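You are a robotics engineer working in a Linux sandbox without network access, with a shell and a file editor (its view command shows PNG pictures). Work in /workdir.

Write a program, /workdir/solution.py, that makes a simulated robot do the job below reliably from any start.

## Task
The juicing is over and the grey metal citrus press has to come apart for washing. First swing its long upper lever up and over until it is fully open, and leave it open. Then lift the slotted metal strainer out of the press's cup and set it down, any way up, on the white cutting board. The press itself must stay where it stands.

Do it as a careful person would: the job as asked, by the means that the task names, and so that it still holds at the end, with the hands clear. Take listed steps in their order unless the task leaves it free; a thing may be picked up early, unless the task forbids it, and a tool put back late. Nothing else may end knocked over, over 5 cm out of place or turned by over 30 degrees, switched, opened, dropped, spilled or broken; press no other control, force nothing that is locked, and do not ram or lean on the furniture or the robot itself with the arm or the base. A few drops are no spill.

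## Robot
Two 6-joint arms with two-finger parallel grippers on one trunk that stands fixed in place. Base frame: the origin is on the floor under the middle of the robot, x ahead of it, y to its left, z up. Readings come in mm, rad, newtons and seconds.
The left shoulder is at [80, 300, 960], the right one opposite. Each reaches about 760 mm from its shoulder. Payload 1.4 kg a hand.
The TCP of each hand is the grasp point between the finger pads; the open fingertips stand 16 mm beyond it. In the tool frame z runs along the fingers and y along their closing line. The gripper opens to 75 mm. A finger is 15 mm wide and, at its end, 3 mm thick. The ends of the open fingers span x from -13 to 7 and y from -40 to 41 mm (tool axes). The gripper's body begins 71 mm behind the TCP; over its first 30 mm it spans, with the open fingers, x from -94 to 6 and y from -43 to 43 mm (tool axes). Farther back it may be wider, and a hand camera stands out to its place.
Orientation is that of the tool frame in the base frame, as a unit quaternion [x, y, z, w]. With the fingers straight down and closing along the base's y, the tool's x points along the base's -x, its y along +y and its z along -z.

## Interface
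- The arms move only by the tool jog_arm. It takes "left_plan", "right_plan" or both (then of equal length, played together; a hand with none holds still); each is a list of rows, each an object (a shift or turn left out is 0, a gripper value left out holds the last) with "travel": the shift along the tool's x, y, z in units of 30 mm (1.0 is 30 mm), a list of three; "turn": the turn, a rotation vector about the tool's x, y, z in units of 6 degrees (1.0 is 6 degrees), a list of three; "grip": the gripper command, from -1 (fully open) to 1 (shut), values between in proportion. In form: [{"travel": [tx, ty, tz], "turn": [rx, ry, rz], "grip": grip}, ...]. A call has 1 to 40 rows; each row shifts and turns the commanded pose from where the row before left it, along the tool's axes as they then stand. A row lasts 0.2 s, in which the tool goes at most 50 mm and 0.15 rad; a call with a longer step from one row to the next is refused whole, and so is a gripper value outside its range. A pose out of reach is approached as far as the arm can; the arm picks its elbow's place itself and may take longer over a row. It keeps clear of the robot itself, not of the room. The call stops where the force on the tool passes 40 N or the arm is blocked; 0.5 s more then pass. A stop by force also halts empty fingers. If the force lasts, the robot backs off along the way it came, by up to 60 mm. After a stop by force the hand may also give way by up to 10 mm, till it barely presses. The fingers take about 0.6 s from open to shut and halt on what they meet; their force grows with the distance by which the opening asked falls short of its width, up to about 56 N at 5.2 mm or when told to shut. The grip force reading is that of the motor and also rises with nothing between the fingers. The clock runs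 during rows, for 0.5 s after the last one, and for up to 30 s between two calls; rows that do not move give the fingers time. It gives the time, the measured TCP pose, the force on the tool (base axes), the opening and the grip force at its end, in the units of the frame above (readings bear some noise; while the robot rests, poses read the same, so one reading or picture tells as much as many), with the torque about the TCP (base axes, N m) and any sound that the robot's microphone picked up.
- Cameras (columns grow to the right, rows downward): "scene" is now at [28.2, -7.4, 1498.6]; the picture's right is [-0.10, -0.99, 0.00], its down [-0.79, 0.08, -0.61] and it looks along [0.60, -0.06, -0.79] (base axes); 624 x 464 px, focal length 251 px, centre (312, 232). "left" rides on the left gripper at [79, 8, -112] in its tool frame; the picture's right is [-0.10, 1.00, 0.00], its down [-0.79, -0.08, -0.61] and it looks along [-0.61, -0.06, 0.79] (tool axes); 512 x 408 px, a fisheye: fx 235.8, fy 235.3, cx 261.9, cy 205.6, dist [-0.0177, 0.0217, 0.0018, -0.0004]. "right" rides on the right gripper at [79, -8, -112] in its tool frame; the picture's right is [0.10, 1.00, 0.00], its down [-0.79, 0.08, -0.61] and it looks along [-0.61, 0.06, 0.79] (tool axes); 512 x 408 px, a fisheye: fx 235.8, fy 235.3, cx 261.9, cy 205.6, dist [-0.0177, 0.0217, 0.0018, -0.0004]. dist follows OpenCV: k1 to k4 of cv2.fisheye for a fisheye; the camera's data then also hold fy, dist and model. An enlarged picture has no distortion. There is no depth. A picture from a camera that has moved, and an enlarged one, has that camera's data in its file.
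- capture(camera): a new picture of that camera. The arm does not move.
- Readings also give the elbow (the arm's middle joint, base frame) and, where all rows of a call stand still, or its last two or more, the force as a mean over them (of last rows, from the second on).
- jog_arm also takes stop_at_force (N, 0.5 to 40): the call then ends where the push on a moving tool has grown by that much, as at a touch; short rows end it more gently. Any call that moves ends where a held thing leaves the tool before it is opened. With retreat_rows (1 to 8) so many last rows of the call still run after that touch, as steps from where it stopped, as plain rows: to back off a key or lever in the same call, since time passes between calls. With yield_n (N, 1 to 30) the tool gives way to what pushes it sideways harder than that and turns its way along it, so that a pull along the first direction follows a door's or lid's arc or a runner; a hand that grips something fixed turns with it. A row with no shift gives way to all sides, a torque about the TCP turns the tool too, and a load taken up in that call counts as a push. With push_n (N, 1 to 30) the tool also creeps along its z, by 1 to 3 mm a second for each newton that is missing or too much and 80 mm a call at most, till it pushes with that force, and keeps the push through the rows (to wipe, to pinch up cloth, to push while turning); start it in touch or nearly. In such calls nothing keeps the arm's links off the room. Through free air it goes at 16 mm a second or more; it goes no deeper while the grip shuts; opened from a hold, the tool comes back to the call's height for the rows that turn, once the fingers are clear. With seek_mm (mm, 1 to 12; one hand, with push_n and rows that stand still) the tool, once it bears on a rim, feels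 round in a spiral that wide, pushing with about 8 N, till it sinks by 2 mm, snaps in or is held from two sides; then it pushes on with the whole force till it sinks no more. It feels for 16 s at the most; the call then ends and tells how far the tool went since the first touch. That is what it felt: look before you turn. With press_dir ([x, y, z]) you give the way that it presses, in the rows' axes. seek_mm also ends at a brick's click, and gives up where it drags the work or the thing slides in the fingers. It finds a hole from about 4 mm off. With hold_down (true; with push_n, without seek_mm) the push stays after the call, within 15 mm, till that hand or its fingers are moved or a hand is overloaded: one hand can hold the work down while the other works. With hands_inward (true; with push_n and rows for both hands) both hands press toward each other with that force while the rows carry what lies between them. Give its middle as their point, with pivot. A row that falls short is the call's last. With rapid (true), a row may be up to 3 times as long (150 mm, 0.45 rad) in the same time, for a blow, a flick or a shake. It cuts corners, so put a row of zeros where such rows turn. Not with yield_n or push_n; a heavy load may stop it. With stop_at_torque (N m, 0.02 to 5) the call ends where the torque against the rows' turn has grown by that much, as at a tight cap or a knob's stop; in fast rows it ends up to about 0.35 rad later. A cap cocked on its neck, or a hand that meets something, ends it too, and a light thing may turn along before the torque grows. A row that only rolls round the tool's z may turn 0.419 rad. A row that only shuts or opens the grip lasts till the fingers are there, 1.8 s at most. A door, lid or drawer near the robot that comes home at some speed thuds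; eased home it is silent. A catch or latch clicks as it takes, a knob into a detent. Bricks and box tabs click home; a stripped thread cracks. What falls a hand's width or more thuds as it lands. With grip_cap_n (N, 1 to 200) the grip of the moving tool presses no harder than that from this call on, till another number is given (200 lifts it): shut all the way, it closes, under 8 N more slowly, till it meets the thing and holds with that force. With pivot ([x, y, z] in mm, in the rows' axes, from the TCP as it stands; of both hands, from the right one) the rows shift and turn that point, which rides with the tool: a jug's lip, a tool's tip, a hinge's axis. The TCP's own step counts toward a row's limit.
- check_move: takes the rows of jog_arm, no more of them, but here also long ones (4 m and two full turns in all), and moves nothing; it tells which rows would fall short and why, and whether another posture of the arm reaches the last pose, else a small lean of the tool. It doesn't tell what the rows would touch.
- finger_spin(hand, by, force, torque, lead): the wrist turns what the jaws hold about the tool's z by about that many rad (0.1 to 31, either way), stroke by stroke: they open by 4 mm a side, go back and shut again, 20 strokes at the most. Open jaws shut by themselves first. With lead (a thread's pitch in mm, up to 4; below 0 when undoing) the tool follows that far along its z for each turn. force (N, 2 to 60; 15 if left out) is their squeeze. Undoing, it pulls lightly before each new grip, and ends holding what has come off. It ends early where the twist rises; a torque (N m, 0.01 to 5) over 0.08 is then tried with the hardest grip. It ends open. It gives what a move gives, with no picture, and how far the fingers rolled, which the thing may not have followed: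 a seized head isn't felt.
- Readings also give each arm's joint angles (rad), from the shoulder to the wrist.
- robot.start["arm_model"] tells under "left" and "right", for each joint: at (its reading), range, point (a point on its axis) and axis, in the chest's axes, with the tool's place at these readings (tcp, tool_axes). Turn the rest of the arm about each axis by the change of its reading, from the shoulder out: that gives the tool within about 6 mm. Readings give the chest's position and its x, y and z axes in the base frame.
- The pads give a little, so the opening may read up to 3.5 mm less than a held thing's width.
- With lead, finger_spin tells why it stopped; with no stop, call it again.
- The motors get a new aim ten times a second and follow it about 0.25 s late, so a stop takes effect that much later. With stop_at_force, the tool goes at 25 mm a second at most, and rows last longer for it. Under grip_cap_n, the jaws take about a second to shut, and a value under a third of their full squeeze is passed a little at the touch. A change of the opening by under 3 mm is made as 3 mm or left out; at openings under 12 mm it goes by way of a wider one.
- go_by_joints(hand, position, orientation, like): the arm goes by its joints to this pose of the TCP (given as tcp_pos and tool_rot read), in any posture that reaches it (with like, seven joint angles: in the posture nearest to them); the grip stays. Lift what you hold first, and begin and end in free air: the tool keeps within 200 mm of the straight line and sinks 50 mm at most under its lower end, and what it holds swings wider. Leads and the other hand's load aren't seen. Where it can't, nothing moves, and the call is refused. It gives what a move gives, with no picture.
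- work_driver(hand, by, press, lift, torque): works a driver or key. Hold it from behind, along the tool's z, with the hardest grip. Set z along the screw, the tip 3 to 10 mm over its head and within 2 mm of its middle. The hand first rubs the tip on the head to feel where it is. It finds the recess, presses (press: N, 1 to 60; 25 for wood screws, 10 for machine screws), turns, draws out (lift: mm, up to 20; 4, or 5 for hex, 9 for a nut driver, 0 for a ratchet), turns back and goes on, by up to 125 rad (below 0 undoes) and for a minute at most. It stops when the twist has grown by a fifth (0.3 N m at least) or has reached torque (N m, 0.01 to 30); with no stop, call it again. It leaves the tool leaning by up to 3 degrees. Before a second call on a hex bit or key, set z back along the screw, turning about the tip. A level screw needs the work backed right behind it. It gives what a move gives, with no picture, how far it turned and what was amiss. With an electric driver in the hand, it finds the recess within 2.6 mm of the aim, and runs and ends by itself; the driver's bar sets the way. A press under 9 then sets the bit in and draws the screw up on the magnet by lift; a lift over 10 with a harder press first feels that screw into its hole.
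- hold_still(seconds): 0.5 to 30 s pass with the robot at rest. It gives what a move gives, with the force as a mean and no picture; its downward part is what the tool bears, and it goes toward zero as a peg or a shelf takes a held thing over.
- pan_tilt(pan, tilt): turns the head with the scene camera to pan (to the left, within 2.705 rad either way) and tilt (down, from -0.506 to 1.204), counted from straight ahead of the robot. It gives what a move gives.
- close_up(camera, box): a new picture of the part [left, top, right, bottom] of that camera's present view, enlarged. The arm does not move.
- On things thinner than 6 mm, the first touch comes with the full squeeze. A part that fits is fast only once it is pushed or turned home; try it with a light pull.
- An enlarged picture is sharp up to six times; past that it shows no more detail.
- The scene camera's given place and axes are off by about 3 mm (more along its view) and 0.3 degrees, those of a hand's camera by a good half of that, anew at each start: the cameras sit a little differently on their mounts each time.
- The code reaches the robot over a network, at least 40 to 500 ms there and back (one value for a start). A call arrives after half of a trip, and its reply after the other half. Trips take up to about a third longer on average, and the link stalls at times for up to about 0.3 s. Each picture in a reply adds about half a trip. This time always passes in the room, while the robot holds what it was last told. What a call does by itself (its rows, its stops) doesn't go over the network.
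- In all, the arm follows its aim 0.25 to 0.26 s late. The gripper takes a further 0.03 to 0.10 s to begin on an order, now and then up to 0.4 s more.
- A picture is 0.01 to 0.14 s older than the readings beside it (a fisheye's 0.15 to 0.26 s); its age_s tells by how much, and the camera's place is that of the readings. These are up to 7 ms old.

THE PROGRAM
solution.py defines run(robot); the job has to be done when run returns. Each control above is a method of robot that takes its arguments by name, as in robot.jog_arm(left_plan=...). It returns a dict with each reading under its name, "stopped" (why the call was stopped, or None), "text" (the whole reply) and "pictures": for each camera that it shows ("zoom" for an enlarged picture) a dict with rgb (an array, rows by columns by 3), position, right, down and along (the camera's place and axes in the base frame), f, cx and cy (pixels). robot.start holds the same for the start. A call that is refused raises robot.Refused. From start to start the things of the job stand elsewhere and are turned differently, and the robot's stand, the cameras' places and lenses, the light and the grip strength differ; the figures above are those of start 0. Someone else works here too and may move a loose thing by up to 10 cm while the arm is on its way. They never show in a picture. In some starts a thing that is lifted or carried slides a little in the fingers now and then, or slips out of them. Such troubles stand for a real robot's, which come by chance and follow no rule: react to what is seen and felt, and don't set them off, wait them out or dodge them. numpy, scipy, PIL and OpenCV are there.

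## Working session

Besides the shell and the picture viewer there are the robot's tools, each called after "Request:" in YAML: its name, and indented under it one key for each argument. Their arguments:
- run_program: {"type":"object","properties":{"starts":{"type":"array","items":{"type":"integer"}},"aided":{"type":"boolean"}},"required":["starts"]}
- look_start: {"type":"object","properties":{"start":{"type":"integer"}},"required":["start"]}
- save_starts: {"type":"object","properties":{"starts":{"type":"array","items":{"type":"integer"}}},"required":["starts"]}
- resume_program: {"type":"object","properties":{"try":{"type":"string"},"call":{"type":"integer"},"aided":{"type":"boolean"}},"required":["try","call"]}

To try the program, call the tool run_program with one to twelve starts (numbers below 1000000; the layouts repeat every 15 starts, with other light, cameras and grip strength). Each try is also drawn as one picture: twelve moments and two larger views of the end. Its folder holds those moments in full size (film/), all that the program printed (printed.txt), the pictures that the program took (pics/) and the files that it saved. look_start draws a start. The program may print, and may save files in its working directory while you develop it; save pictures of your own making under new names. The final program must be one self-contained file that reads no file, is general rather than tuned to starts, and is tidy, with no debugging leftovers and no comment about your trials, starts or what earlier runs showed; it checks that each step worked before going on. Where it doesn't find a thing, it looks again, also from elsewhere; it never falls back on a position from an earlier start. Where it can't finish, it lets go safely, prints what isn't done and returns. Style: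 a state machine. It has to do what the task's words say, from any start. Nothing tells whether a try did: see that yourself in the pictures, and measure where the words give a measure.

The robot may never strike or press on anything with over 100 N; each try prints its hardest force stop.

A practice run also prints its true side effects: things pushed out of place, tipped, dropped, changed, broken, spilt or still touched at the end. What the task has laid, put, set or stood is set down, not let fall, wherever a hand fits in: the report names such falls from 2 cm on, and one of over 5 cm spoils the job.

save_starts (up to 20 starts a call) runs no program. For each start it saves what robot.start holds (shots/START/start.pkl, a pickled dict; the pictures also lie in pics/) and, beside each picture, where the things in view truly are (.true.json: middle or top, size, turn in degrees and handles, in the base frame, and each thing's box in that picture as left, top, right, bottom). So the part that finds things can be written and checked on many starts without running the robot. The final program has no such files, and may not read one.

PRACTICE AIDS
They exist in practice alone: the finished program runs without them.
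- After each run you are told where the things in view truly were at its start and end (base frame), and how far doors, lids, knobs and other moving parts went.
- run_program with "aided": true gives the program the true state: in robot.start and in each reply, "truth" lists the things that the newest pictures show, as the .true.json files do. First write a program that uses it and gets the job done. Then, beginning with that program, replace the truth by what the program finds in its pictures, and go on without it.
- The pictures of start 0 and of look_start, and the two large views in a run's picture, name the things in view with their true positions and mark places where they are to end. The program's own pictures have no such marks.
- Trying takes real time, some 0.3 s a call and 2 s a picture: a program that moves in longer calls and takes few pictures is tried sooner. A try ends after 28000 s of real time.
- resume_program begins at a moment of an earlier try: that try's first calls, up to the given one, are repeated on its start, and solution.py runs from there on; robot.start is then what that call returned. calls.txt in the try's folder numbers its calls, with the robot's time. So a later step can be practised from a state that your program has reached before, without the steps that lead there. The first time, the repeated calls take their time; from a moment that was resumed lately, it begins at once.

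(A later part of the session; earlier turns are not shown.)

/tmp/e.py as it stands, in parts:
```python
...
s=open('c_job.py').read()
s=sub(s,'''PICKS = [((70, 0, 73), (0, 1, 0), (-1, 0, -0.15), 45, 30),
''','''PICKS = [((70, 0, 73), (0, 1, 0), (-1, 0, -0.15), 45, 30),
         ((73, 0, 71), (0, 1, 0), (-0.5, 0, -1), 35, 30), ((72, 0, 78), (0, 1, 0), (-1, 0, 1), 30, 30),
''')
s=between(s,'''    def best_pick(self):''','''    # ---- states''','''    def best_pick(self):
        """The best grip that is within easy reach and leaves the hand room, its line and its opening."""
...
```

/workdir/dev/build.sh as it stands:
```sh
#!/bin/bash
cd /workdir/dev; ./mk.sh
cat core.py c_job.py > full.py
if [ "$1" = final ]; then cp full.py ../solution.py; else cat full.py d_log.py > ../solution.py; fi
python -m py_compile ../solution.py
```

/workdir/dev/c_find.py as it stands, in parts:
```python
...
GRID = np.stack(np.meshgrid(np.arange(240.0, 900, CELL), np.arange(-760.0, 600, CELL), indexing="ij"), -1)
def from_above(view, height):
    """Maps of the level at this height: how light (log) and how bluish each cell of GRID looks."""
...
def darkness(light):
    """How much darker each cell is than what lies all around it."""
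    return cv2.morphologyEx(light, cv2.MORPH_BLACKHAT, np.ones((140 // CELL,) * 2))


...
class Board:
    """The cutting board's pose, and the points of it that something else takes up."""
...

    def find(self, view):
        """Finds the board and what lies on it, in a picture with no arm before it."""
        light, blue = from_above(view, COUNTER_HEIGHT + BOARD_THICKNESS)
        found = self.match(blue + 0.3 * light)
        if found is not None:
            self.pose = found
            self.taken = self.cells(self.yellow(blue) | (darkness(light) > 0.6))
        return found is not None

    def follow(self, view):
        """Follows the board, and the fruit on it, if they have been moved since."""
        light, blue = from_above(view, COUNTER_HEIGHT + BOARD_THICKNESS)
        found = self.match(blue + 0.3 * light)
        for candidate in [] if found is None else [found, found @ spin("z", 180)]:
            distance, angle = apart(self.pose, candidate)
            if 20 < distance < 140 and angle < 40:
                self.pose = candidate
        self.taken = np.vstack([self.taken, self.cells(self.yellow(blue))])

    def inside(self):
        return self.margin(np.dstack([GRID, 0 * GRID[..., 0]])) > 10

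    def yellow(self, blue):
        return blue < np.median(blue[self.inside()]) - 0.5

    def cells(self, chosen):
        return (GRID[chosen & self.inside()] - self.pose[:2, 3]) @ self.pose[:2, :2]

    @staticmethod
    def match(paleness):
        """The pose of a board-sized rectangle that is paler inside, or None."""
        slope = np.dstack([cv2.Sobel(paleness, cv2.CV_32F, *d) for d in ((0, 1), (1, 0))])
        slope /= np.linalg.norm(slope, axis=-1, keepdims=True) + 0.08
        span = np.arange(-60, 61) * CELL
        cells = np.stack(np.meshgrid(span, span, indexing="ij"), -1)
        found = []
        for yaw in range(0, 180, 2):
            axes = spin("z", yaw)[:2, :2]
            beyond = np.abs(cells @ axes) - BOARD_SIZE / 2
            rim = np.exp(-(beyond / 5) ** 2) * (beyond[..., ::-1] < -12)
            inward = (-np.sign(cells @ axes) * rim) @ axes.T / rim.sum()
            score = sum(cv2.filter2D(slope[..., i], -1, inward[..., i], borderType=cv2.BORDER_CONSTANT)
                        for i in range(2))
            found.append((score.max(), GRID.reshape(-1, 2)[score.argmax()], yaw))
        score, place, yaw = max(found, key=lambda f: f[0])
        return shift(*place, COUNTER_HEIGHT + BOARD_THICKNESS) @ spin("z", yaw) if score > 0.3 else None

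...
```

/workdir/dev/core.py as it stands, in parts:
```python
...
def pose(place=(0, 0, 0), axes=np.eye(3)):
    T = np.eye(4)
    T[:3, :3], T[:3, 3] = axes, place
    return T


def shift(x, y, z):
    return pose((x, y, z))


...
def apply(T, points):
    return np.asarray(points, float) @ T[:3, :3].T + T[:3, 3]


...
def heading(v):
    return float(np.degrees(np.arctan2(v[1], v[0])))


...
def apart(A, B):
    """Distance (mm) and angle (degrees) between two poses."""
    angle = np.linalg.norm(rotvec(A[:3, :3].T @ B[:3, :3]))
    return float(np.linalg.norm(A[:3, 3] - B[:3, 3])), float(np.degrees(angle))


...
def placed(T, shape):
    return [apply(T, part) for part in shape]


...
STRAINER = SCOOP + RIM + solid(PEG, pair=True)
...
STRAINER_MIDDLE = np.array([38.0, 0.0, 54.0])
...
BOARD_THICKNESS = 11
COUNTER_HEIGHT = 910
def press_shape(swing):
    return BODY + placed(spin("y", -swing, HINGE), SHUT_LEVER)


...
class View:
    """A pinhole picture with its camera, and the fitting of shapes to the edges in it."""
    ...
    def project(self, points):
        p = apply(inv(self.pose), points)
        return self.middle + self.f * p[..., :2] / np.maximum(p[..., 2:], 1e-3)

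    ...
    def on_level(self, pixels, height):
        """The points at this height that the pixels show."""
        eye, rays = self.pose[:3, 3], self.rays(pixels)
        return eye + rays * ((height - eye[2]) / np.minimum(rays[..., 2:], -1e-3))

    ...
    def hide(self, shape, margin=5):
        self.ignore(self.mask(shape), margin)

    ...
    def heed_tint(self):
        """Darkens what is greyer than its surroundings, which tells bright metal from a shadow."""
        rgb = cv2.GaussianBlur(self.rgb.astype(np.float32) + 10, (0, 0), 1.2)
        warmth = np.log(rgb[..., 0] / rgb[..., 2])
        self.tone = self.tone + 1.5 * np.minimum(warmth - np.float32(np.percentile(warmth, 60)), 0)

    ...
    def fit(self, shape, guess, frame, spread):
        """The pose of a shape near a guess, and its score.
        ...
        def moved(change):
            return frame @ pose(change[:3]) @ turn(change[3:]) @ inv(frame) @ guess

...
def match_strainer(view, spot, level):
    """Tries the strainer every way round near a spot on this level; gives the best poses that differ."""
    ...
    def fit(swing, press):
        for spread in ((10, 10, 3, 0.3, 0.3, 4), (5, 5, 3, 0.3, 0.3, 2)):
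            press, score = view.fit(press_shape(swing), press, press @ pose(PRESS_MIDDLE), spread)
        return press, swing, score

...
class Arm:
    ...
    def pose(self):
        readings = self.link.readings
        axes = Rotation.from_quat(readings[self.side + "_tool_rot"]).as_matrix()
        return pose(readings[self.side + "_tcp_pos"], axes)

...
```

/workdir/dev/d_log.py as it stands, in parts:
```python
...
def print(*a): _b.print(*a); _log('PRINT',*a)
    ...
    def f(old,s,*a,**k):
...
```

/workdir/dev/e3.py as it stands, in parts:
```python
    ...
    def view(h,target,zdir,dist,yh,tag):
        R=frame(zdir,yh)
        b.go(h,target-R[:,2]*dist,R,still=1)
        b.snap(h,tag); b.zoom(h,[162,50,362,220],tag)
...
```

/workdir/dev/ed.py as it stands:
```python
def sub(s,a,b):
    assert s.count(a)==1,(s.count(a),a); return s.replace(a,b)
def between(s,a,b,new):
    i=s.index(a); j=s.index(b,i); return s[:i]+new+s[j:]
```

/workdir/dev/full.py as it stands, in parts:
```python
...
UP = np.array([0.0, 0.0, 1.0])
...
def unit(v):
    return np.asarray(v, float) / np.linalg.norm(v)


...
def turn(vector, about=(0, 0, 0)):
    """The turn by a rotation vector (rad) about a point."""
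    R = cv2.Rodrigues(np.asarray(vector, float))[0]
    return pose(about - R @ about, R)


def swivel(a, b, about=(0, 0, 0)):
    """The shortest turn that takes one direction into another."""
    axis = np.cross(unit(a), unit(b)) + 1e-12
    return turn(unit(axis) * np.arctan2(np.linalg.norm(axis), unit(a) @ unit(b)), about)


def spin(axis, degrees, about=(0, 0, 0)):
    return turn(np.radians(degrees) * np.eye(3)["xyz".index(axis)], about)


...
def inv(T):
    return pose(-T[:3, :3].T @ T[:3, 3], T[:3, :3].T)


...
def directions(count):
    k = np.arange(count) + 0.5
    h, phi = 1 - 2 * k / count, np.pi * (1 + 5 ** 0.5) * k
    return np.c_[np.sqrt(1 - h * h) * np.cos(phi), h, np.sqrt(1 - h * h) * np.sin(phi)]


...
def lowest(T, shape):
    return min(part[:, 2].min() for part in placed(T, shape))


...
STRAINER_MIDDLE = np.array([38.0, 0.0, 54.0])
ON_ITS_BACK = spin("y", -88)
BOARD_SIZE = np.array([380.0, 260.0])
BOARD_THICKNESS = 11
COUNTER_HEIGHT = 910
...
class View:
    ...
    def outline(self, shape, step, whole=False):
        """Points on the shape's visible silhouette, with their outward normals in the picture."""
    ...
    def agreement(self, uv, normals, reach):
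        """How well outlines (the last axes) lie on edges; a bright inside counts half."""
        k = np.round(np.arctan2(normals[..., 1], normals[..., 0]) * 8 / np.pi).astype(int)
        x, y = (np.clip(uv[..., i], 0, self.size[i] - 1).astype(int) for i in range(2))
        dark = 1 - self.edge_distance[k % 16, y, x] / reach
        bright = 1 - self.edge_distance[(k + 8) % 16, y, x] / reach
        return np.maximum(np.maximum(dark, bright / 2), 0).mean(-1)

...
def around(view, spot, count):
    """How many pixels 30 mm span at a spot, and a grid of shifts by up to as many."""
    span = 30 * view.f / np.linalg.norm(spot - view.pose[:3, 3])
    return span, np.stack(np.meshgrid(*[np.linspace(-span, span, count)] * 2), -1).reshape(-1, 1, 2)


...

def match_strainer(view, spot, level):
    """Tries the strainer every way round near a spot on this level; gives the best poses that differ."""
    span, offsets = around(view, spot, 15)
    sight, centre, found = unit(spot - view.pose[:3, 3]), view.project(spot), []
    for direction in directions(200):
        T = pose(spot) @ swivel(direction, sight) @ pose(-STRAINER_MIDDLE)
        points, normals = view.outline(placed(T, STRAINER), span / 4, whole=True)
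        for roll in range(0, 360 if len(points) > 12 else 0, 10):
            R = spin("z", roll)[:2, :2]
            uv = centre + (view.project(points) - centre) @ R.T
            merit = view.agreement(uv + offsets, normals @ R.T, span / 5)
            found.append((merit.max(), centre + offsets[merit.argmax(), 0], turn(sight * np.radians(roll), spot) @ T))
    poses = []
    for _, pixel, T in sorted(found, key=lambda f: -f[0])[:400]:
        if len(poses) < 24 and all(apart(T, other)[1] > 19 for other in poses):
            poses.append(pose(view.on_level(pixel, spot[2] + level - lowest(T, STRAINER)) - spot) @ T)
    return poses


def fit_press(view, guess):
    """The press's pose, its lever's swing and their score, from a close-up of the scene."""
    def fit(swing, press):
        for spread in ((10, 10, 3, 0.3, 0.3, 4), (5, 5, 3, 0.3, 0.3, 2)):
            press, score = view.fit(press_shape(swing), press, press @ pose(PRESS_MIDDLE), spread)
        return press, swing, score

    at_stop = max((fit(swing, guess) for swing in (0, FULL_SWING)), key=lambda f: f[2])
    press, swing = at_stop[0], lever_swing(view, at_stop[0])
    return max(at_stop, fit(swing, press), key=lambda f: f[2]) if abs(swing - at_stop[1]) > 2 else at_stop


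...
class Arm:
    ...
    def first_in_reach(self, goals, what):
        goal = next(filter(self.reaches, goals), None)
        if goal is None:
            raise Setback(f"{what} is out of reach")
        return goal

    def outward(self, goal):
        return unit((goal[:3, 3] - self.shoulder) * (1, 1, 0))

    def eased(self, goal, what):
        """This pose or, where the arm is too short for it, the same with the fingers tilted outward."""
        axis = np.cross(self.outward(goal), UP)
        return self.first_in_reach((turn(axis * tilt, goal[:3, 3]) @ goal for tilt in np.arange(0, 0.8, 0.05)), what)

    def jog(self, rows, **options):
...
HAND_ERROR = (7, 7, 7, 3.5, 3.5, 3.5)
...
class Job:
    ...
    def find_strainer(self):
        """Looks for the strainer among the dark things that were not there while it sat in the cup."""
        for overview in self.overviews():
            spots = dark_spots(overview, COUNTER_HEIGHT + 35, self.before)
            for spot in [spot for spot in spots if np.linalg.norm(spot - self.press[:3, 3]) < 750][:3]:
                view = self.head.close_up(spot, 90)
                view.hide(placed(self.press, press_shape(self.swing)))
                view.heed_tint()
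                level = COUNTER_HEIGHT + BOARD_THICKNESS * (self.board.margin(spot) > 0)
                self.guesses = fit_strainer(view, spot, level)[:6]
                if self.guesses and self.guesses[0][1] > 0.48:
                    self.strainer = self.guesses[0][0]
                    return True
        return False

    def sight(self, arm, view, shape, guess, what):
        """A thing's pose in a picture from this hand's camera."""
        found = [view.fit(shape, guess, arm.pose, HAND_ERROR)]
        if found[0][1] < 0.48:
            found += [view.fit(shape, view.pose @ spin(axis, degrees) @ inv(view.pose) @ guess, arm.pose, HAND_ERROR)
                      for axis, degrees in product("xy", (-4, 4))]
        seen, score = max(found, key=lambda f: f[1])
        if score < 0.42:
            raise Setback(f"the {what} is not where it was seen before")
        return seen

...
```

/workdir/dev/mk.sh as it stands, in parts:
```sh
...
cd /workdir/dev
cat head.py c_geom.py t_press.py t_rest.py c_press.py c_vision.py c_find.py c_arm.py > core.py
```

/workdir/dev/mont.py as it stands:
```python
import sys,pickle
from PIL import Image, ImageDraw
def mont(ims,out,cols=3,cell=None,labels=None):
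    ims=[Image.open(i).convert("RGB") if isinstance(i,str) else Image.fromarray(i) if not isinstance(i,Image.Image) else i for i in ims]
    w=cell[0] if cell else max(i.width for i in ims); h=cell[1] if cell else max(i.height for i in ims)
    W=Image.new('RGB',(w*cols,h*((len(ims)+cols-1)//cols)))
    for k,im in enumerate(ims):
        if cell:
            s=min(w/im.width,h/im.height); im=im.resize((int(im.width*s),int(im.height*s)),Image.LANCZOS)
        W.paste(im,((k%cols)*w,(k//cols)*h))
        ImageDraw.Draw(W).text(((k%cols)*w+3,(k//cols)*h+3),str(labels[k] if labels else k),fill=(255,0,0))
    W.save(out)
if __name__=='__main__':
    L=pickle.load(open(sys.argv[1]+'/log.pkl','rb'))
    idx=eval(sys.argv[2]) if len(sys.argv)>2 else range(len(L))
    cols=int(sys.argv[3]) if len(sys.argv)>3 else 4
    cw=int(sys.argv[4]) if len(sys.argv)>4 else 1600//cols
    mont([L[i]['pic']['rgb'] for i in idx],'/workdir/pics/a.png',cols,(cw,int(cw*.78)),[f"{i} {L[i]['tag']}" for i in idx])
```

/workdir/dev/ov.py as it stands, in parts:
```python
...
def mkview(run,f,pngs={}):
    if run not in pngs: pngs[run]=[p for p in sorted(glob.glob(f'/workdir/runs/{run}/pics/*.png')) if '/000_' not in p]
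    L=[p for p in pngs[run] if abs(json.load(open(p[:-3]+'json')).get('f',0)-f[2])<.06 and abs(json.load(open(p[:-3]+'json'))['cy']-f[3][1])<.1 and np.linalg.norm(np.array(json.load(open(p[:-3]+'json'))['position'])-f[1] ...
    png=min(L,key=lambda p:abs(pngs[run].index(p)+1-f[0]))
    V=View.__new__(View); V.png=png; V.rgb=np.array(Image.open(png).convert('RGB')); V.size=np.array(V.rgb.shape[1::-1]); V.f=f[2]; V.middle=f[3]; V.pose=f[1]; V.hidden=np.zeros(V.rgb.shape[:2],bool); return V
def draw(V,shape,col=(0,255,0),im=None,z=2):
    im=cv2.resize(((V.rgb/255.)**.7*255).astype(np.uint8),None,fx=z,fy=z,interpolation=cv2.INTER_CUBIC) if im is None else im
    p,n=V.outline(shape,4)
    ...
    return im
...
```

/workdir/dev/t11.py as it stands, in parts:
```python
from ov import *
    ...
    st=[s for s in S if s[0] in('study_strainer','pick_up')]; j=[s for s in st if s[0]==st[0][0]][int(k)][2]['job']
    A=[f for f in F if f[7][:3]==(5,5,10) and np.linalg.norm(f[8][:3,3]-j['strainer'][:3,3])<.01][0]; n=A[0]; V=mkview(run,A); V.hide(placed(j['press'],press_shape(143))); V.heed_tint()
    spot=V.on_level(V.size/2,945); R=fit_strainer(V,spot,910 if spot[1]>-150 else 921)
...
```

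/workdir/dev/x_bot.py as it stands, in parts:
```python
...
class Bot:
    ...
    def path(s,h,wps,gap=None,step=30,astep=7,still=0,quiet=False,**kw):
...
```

View /workdir/runs/023_start68/film.png

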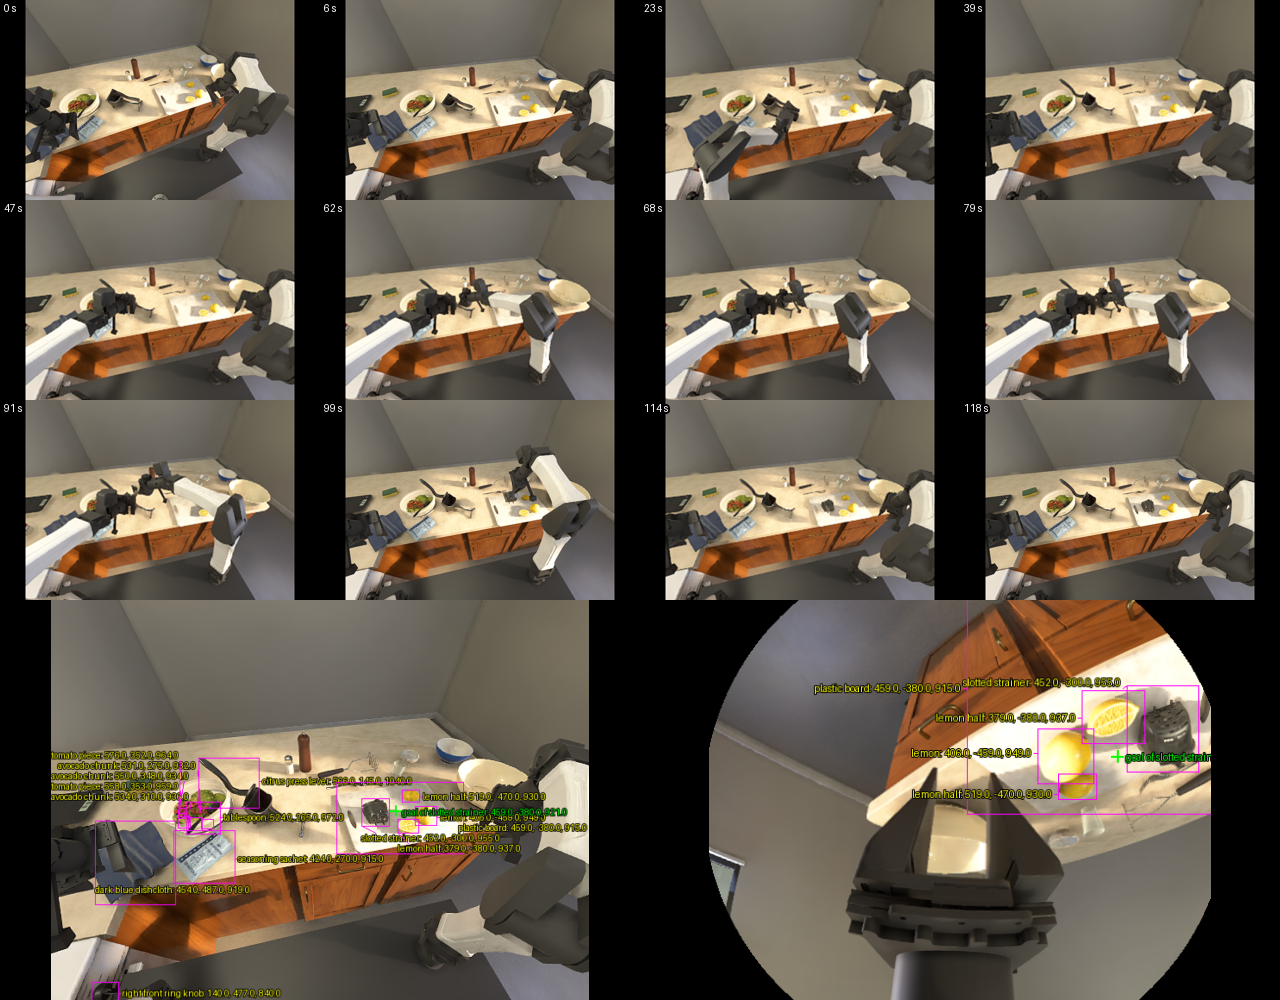

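```bash
cd /workdir/dev && cat > t13.py <<'E'
from ov import *
for run,P0 in (('023_start68',(399,-470,949)),('023_start62',(382,-342,949))):
    print(run)
    for P in sorted(glob.glob(f'../runs/{run}/pics/*scene.png')):
        d=json.load(open(P[:-3]+'json')); d['rgb']=np.array(Image.open(P).convert('RGB')); V=View(d)
        u=V.project(P0); rgb=V.rgb.astype(float); m=(rgb[...,2]<0.55*rgb[...,0])&(rgb[...,1]>.7*rgb[...,0])&(rgb[...,0]>140)
        n,lab,st,c=cv2.connectedComponentsWithStats(m.astype(np.uint8)); k=lab[int(u[1]),int(u[0])]
        print('  ',P[-14:],V.on_level(c[k]+.5,949).round(1) if k else None,st[k,4])
E
OMP_NUM_THREADS=1 python t13.py; grep -n "==\|capture" ../runs/023_start68/log.txt | cut -c1-60 | tr '\n' ' '; cat > t14.py <<'E'
from ov import *
run='023_start64'; F=pickle.load(open(f'../runs/{run}/fits.pkl','rb')); S=pickle.load(open(f'../runs/{run}/states.pkl','rb'))
st=[s[2]['job'] for s in S if s[0]=='study_strainer']; j=st[0]; true=st[1]['strainer']
A=[f for f in F if f[7][:3]==(5,5,16)][0]; V=mkview(run,A); V.hide(placed(j['press'],press_shape(143))); V.heed_tint()
spot=V.on_level(V.size/2,945); R=match_strainer(V,spot,910)
print([(i,round(apart(T,true)[1]),np.linalg.norm(apply(T,STRAINER_MIDDLE)-apply(true,STRAINER_MIDDLE)).round()) for i,T in enumerate(R) if apart(T,true)[1]<35], spot, apply(true,STRAINER_MIDDLE))
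print(V.fit(STRAINER,true,pose(apply(true,STRAINER_MIDDLE),V.pose[:3,:3]),(5,5,16,4,4,4))[1])
mont([draw(V,placed(j['strainer'],STRAINER),z=1),draw(V,placed(true,STRAINER),z=1)],'/tmp/m.png',2,(480,360))
E
OMP_NUM_THREADS=1 python t14.py
```

```text
023_start68
   /000_scene.png [ 395.6 -454.9  949. ] 231
   /007_scene.png [ 395.8 -455.   949. ] 261
   /028_scene.png [ 395.6 -454.9  949. ] 258
   /080_scene.png [ 397.  -456.7  949. ] 276
   /092_scene.png None 288331
023_start62
   /000_scene.png [ 383.9 -332.7  949. ] 691
   /007_scene.png [ 384.2 -333.1  949. ] 660
   /029_scene.png [ 384.2 -333.1  949. ] 659
   /074_scene.png [ 384.4 -332.8  949. ] 665
   /086_scene.png None 287453
7:== survey (state 0, after call 4) 8:== find_press (state 1, after call 4) 9:#6 pic3 capture scene  21:== fork_lever (state 2, after call 8) 37:== swing_lever (state 3, after call 17) 42:== survey (state 4, after call 21) 43:== find_press (state 5, after call 21) 44:#23 pic9 capture scene  52:== watch_hook (state 6, after call 24) 69:== reach_hook (state 7, after call 30) 137:== pinch_hook (state 8, after call 59) 140:== lift_out (state 9, after call 61) 151:== carry (state 10, after call 63) 154:#66 pic33 capture scene  165:== set_down (state 11, after call 67) 181:== survey (state 12, after call 74) 182:== find_press (state 13, after call 74) 183:#76 pic36 capture scene  190:== find_strainer (state 14, after call 77) [(6, 24, np.float64(10.0)), (17, 8, np.float64(3.0)), (22, 16, np.float64(6.0))] [506.48859272 -78.13492031 945.        ] [517.73118237 -74.80927744 934.66886364]
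0.7312351246439028
```

View /tmp/m.png

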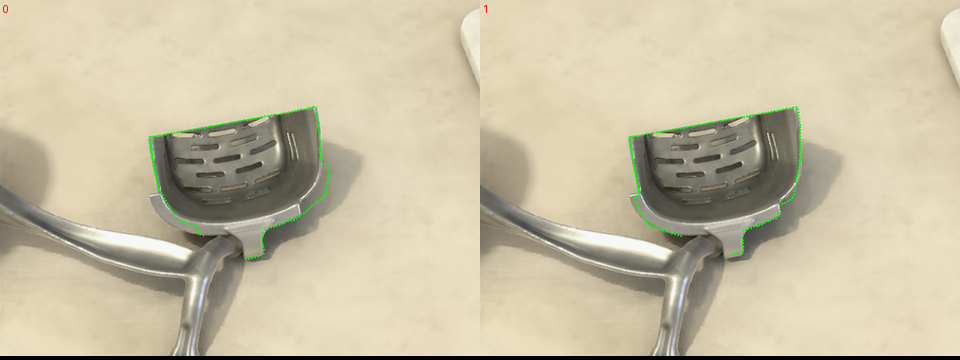

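```bash
cd /workdir/dev && cat > /tmp/e.py <<'E'
import sys; sys.path.insert(0,'/workdir/dev')
from ed import *
s=open('c_press.py').read()
s=sub(s,'''ON_ITS_BACK = spin("y", -88)
''','''ON_ITS_BACK = spin("y", -88)
STANCES = [ON_ITS_BACK, spin("y", 46), spin("y", 171)]
''')
open('c_press.py','w').write(s)
s=open('c_find.py').read()
s=between(s,'def match_strainer','def fit_press','''def match_strainer(view, spot, level):
    """Tries the strainer every way round near a spot on this level; gives the best poses that differ.

    Poses in which it can rest by itself have a head start.
    """
    span, offsets = around(view, spot, 15)
    sight, centre, found = unit(spot - view.pose[:3, 3]), view.project(spot), []
    for direction in directions(200):
        facing = pose(spot) @ swivel(direction, sight) @ pose(-STRAINER_MIDDLE)
        points, normals = view.outline(placed(facing, STRAINER), span / 4, whole=True)
        for roll in range(0, 360, 10) if len(points) > 12 else ():
            T, R = turn(sight * np.radians(roll), spot) @ facing, spin("z", roll)[:2, :2]
            uv = centre + (view.project(points) - centre) @ R.T
            merit = view.agreement(uv + offsets, normals @ R.T, span / 5)
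            rests = max(T[2, :3] @ stance[2, :3] for stance in STANCES) > 0.975
            found.append((merit.max() + 0.04 * rests, centre + offsets[merit.argmax(), 0], T))
    poses = []
    for _, pixel, T in sorted(found, key=lambda f: -f[0])[:500]:
        if len(poses) < 30 and all(apart(T, other)[1] > 19 for other in poses):
            poses.append(pose(view.on_level(pixel, spot[2] + level - lowest(T, STRAINER)) - spot) @ T)
    return poses


''')
open('c_find.py','w').write(s)
s=open('c_job.py').read()
s=sub(s,"np.linalg.norm(spot - self.press[:3, 3]) < 750][:3]","np.linalg.norm(spot - self.right.shoulder) < 850][:3]")
s=sub(s,"self.guesses[0][1] > 0.48","self.guesses[0][1] > 0.53")
s=sub(s,'''            found += [view.fit(shape, view.pose @ spin(axis, degrees) @ inv(view.pose) @ guess, arm.pose, HAND_ERROR)
                      for axis, degrees in product("xy", (-4, 4))]
''','''            glances = [view.pose @ spin(axis, degrees) @ inv(view.pose) for axis, degrees in product("xy", (-4, 4))]
            found += [view.fit(shape, glance @ guess, arm.pose, HAND_ERROR) for glance in glances]
''')
open('c_job.py','w').write(s)
s=open('c_arm.py').read()
s=sub(s,'''        axis = np.cross(self.outward(goal), UP)
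        return self.first_in_reach((turn(axis * tilt, goal[:3, 3]) @ goal for tilt in np.arange(0, 0.8, 0.05)), what)
''','''        tilts = np.outer(np.arange(0, 0.8, 0.05), np.cross(self.outward(goal), UP))
        return self.first_in_reach((turn(tilt, goal[:3, 3]) @ goal for tilt in tilts), what)
''')
open('c_arm.py','w').write(s)
s=open('t_press.py').read()
open('t_press.py','w').write('\n'+s if not s.startswith('\n\n') else s)
E
python /tmp/e.py && ./build.sh && sed -i 's/f\[7\]\[:3\]==(5,5,10)/f[7][:2]==(5,5) and f[7][2]>=10/; s/R\[:4\]/R[:2]/' t11.py && export OMP_NUM_THREADS=1; python t14.py | head -1;  (python t11.py 021_start45:0 023_start64:1 021_start55:0 021_start56:0 > /tmp/a.txt & python t11.py 020_start45:0 020_start48:0 020_start50:0 020_start46:0 > /tmp/b.txt; wait); paste /tmp/a.txt /tmp/b.txt | expand -t 72; sed -n '122,130p' full.py | cut -c1-80
```

```text
[(3, 8, np.float64(3.0)), (7, 23, np.float64(10.0)), (8, 24, np.float64(10.0)), (24, 16, np.float64(6.0))] [506.48859272 -78.13492031 945.        ] [517.73118237 -74.80927744 934.66886364]
021_start45:0 ['lose_up scene strainer [535, 31, 958] y67 t45']         020_start45:0 ['ose_up scene strainer [505, 61, 930] y101 t67']
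   0.76 0.63 [532.  30. 960.] [-0.69 -0.01  0.72] 4                        0.58 0.63 [506.  59. 929.] [-0.71  0.57  0.41] 5
   0.61 0.42 [551.  34. 939.] [-0.37 -0.83 -0.42] 8                        0.56 0.40 [476.  81. 931.] [-0.7   0.64 -0.32] 4
023_start64:1 ['#74 pic30 close_up scene']                              020_start48:0 ['lose_up scene strainer [577, 3, 955] y-36 t83']
   0.74 0.63 [517. -77. 926.] [-0.69 -0.02  0.72] 3                        0.67 0.55 [577.   2. 960.] [0.34 0.92 0.17] 4
   0.70 0.40 [478. -72. 969.] [-0.65 -0.17 -0.74] 9                        0.66 0.26 [591.   2. 949.] [-0.72 -0.33  0.61] 5
021_start55:0 ['e_up scene strainer [480, -2, 960] y-118 t117']         020_start50:0 ['se_up scene strainer [619, -252, 962] y54 t84']
   0.68 0.63 [481.  -5. 966.] [ 0.89 -0.02 -0.45] 1                        0.61 0.65 [ 614. -257.  959.] [ 0.98 -0.14  0.1 ] 3
   0.63 0.38 [487.   4. 923.] [-0.58 -0.46  0.68] 8                        0.57 0.39 [ 627. -247.  946.] [-0.33 -0.31  0.89] 3
021_start56:0 ['e_up scene strainer [687, -88, 944] y-164 t90']         020_start46:0 ['e_up scene strainer [499, -278, 963] y-60 t85']
   0.64 0.68 [687. -84. 947.] [ 1.    0.   -0.01] 4                        0.70 0.69 [ 491. -280.  975.] [0.95 0.27 0.18] 5
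   0.55 0.32 [683. -74. 945.] [-0.4  -0.32  0.86] 7                        0.60 0.34 [ 475. -265.  989.] [0.78 0.57 0.26] 3
    """Roughly how far the nearest of the points lies outside a shape."""
    planes = [ConvexHull(part).equations for part in shape]
    return min((points @ p[:, :3].T + p[:, 3]).max(1).min() for p in planes)


CUP = [
    (6.1, 32.5, 10, 2.7, 4.9, 2.8), (27.9, 18.1, 18.5, 19.6, 17.4, 12.3),
    (30.5, 2.1, 25.7, 24.4, 20, 14.1), (33.5, 16.8, 48.1, 21.6, 22, 10), (36, 2,
    (36.5, 20.1, 78.2, 24.4, 25.2, 1.9), (40.4, 2.3, 79.4, 25.4, 25.1, 1.9),
```

```bash
cd /workdir/dev && cat > /tmp/e.py <<'E'
import sys; sys.path.insert(0,'/workdir/dev')
from ed import *
s=open('c_find.py').read()
s=between(s,'    def find(self, view):','    def inside(self):','''    def find(self, view):
        """Finds the board and what lies on it, in a picture with no arm before it."""
        light, blue = from_above(view, COUNTER_HEIGHT + BOARD_THICKNESS)
        found, score = self.match(blue + 0.3 * light, range(0, 180, 2))
        if score > 0.3:
            self.pose = found
            self.taken = self.cells(self.yellow(blue) | (darkness(light) > 0.6))
        return score > 0.3

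    def follow(self, view):
        """Follows the board, and the fruit on it, if it plainly lies elsewhere now."""
        light, blue = from_above(view, COUNTER_HEIGHT + BOARD_THICKNESS)
        yaw, distance = heading(self.pose[:3, 0]), np.linalg.norm(GRID - self.pose[:2, 3], axis=-1)
        _, unmoved = self.match(blue + 0.3 * light, yaw + np.arange(-2, 3, 2), distance < 14)
        found, score = self.match(blue + 0.3 * light, yaw + np.arange(-40, 41, 2), distance < 140)
        if score > max(0.3, 1.3 * unmoved):
            self.pose = found
        self.taken = np.vstack([self.taken, self.cells(self.yellow(blue))])

''')
s=sub(s,'''    def match(paleness):
        """The pose of a board-sized rectangle that is paler inside, or None."""''','''    def match(paleness, yaws, within=True):
        """The best pose, and its score, of a board-sized rectangle that is paler inside."""''')
s=sub(s,"        for yaw in range(0, 180, 2):\n            axes","        for yaw in yaws:\n            axes")
s=sub(s,'''            score = sum(cv2.filter2D(slope[..., i], -1, inward[..., i], borderType=cv2.BORDER_CONSTANT)
                        for i in range(2))''','''            score = within * sum(cv2.filter2D(slope[..., i], -1, inward[..., i], borderType=cv2.BORDER_CONSTANT)
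                                 for i in range(2))''')
s=sub(s,''' @ spin("z", yaw) if score > 0.3 else None''',''' @ spin("z", yaw), score''')
open('c_find.py','w').write(s)
E
grep -q "def match(paleness, yaws" c_find.py || python /tmp/e.py; ./build.sh; cat > t15.py <<'E'
from ov import *
import re,os
rng=np.random.default_rng(0); rows=[]; moved=[]
for d in sorted(glob.glob('../runs/018*')+glob.glob('../runs/021*')+glob.glob('../runs/023*')):
    S=pickle.load(open(d+'/states.pkl','rb')); C=[s for s in S if s[0]=='carry']; t=open(d+'/log.txt').read()
    if not C: continue
    caps=re.findall(r'== carry|== set_down|capture scene',t); k=None; n=0
    for i,c in enumerate(caps):
        if c=='capture scene':
            n+=1
            if caps[i-1]=='== carry': k=n
    if k is None: continue
    P=sorted(glob.glob(d+'/pics/*scene.png'))[k]; j=json.load(open(P[:-3]+'json')); j['rgb']=np.array(Image.open(P).convert('RGB')); V=View(j)
    b=Board(); vars(b).update(C[-1][2]['board']); T=b.pose; light,blue=from_above(V,921); yaw=heading(T[:3,0]); dist=np.linalg.norm(GRID-T[:2,3],axis=-1)
    u=b.match(blue+.3*light,yaw+np.arange(-2,3,2),dist<14)[1]; F,s=b.match(blue+.3*light,yaw+np.arange(-40,41,2),dist<140)
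    rows.append('%s %.2f/%.2f %.0f'%(d[-2:],u,s,apart(F,T)[0]))
    for r in (40,70,100):
        a=rng.uniform(0,6.3); b.pose=shift(r*np.cos(a),r*np.sin(a),0)@T; b.follow(V); moved.append((r,round(apart(b.pose,T)[0])))
print('; '.join(rows)); print('not followed:',[m for m in moved if m[1]>15],'of',len(moved))
E
OMP_NUM_THREADS=1 python t15.py
```

```text
31 0.61/0.61 0; 35 0.58/0.58 4; 36 0.53/0.53 0; 39 0.51/0.51 0; 40 0.58/0.58 0; 41 0.65/0.65 0; 42 0.67/0.67 4; 43 0.53/0.53 4; 44 0.60/0.60 4; 45 0.58/0.58 4; 48 0.48/0.48 0; 50 0.59/0.59 0; 53 0.73/0.73 0; 54 0.60/0.60 4; 55 0.35/0.35 6; 56 0.83/0.83 0; 60 0.68/0.68 0; 61 0.63/0.63 0; 62 0.74/0.74 0; 63 0.69/0.69 4; 64 0.72/0.72 0; 65 0.60/0.60 6; 66 0.63/0.63 6; 67 0.56/0.60 36; 68 0.72/0.72 0; 69 0.63/0.63 0; 70 0.46/0.46 0; 71 0.64/0.64 0
not followed: [(100, 224), (40, 36), (70, 36), (100, 36)] of 84
```

```bash
cd /workdir/dev && ./build.sh final && cmp full.py ../solution.py && grep -n "open(\|pickle\|truth\|print(" ../solution.py; grep -n "#" ../solution.py | cut -c1-130; awk 'length>116{print FNR": "length}' ../solution.py; wc -l ../solution.py
```

```text
889:                print(f"{state.__name__}: {setback}")
1077:            print("The lever is open and the strainer lies on the board.")
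1245:            print(f"The hands could not be parked: {setback}")
1247:            print("Not done: the lever is not fully open.")
1248:        print("Not done: the strainer has not been seen safely set down on the board.")
18:# ---------------------------------------------------------------- geometry
86:# ---------------------------------------------------------------- shapes
87:# A shape is a list of convex parts. A part is the hull of some ellipsoids, each given as
88:# (x, y, z, rx, ry, rz) in mm, and everything is mirrored in the plane y = 0.
182:# The press's frame lies on the counter under the hinge, x along the handles, y along the hinge.
183:# The strainer's frame is that of the press while it sits in the cup.
220:# ---------------------------------------------------------------- pictures
425:# ---------------------------------------------------------------- finding things
614:# ---------------------------------------------------------------- the robot
818:# ---------------------------------------------------------------- the job
834:# Grips on a lying strainer: the fingertips' place, their closing line, the way that they point,
835:# by how many degrees they may lean from that, and their opening.
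892:    # ---- looking
984:    # ---- helpers for moving
1058:    # ---- states
1254 ../solution.py
```

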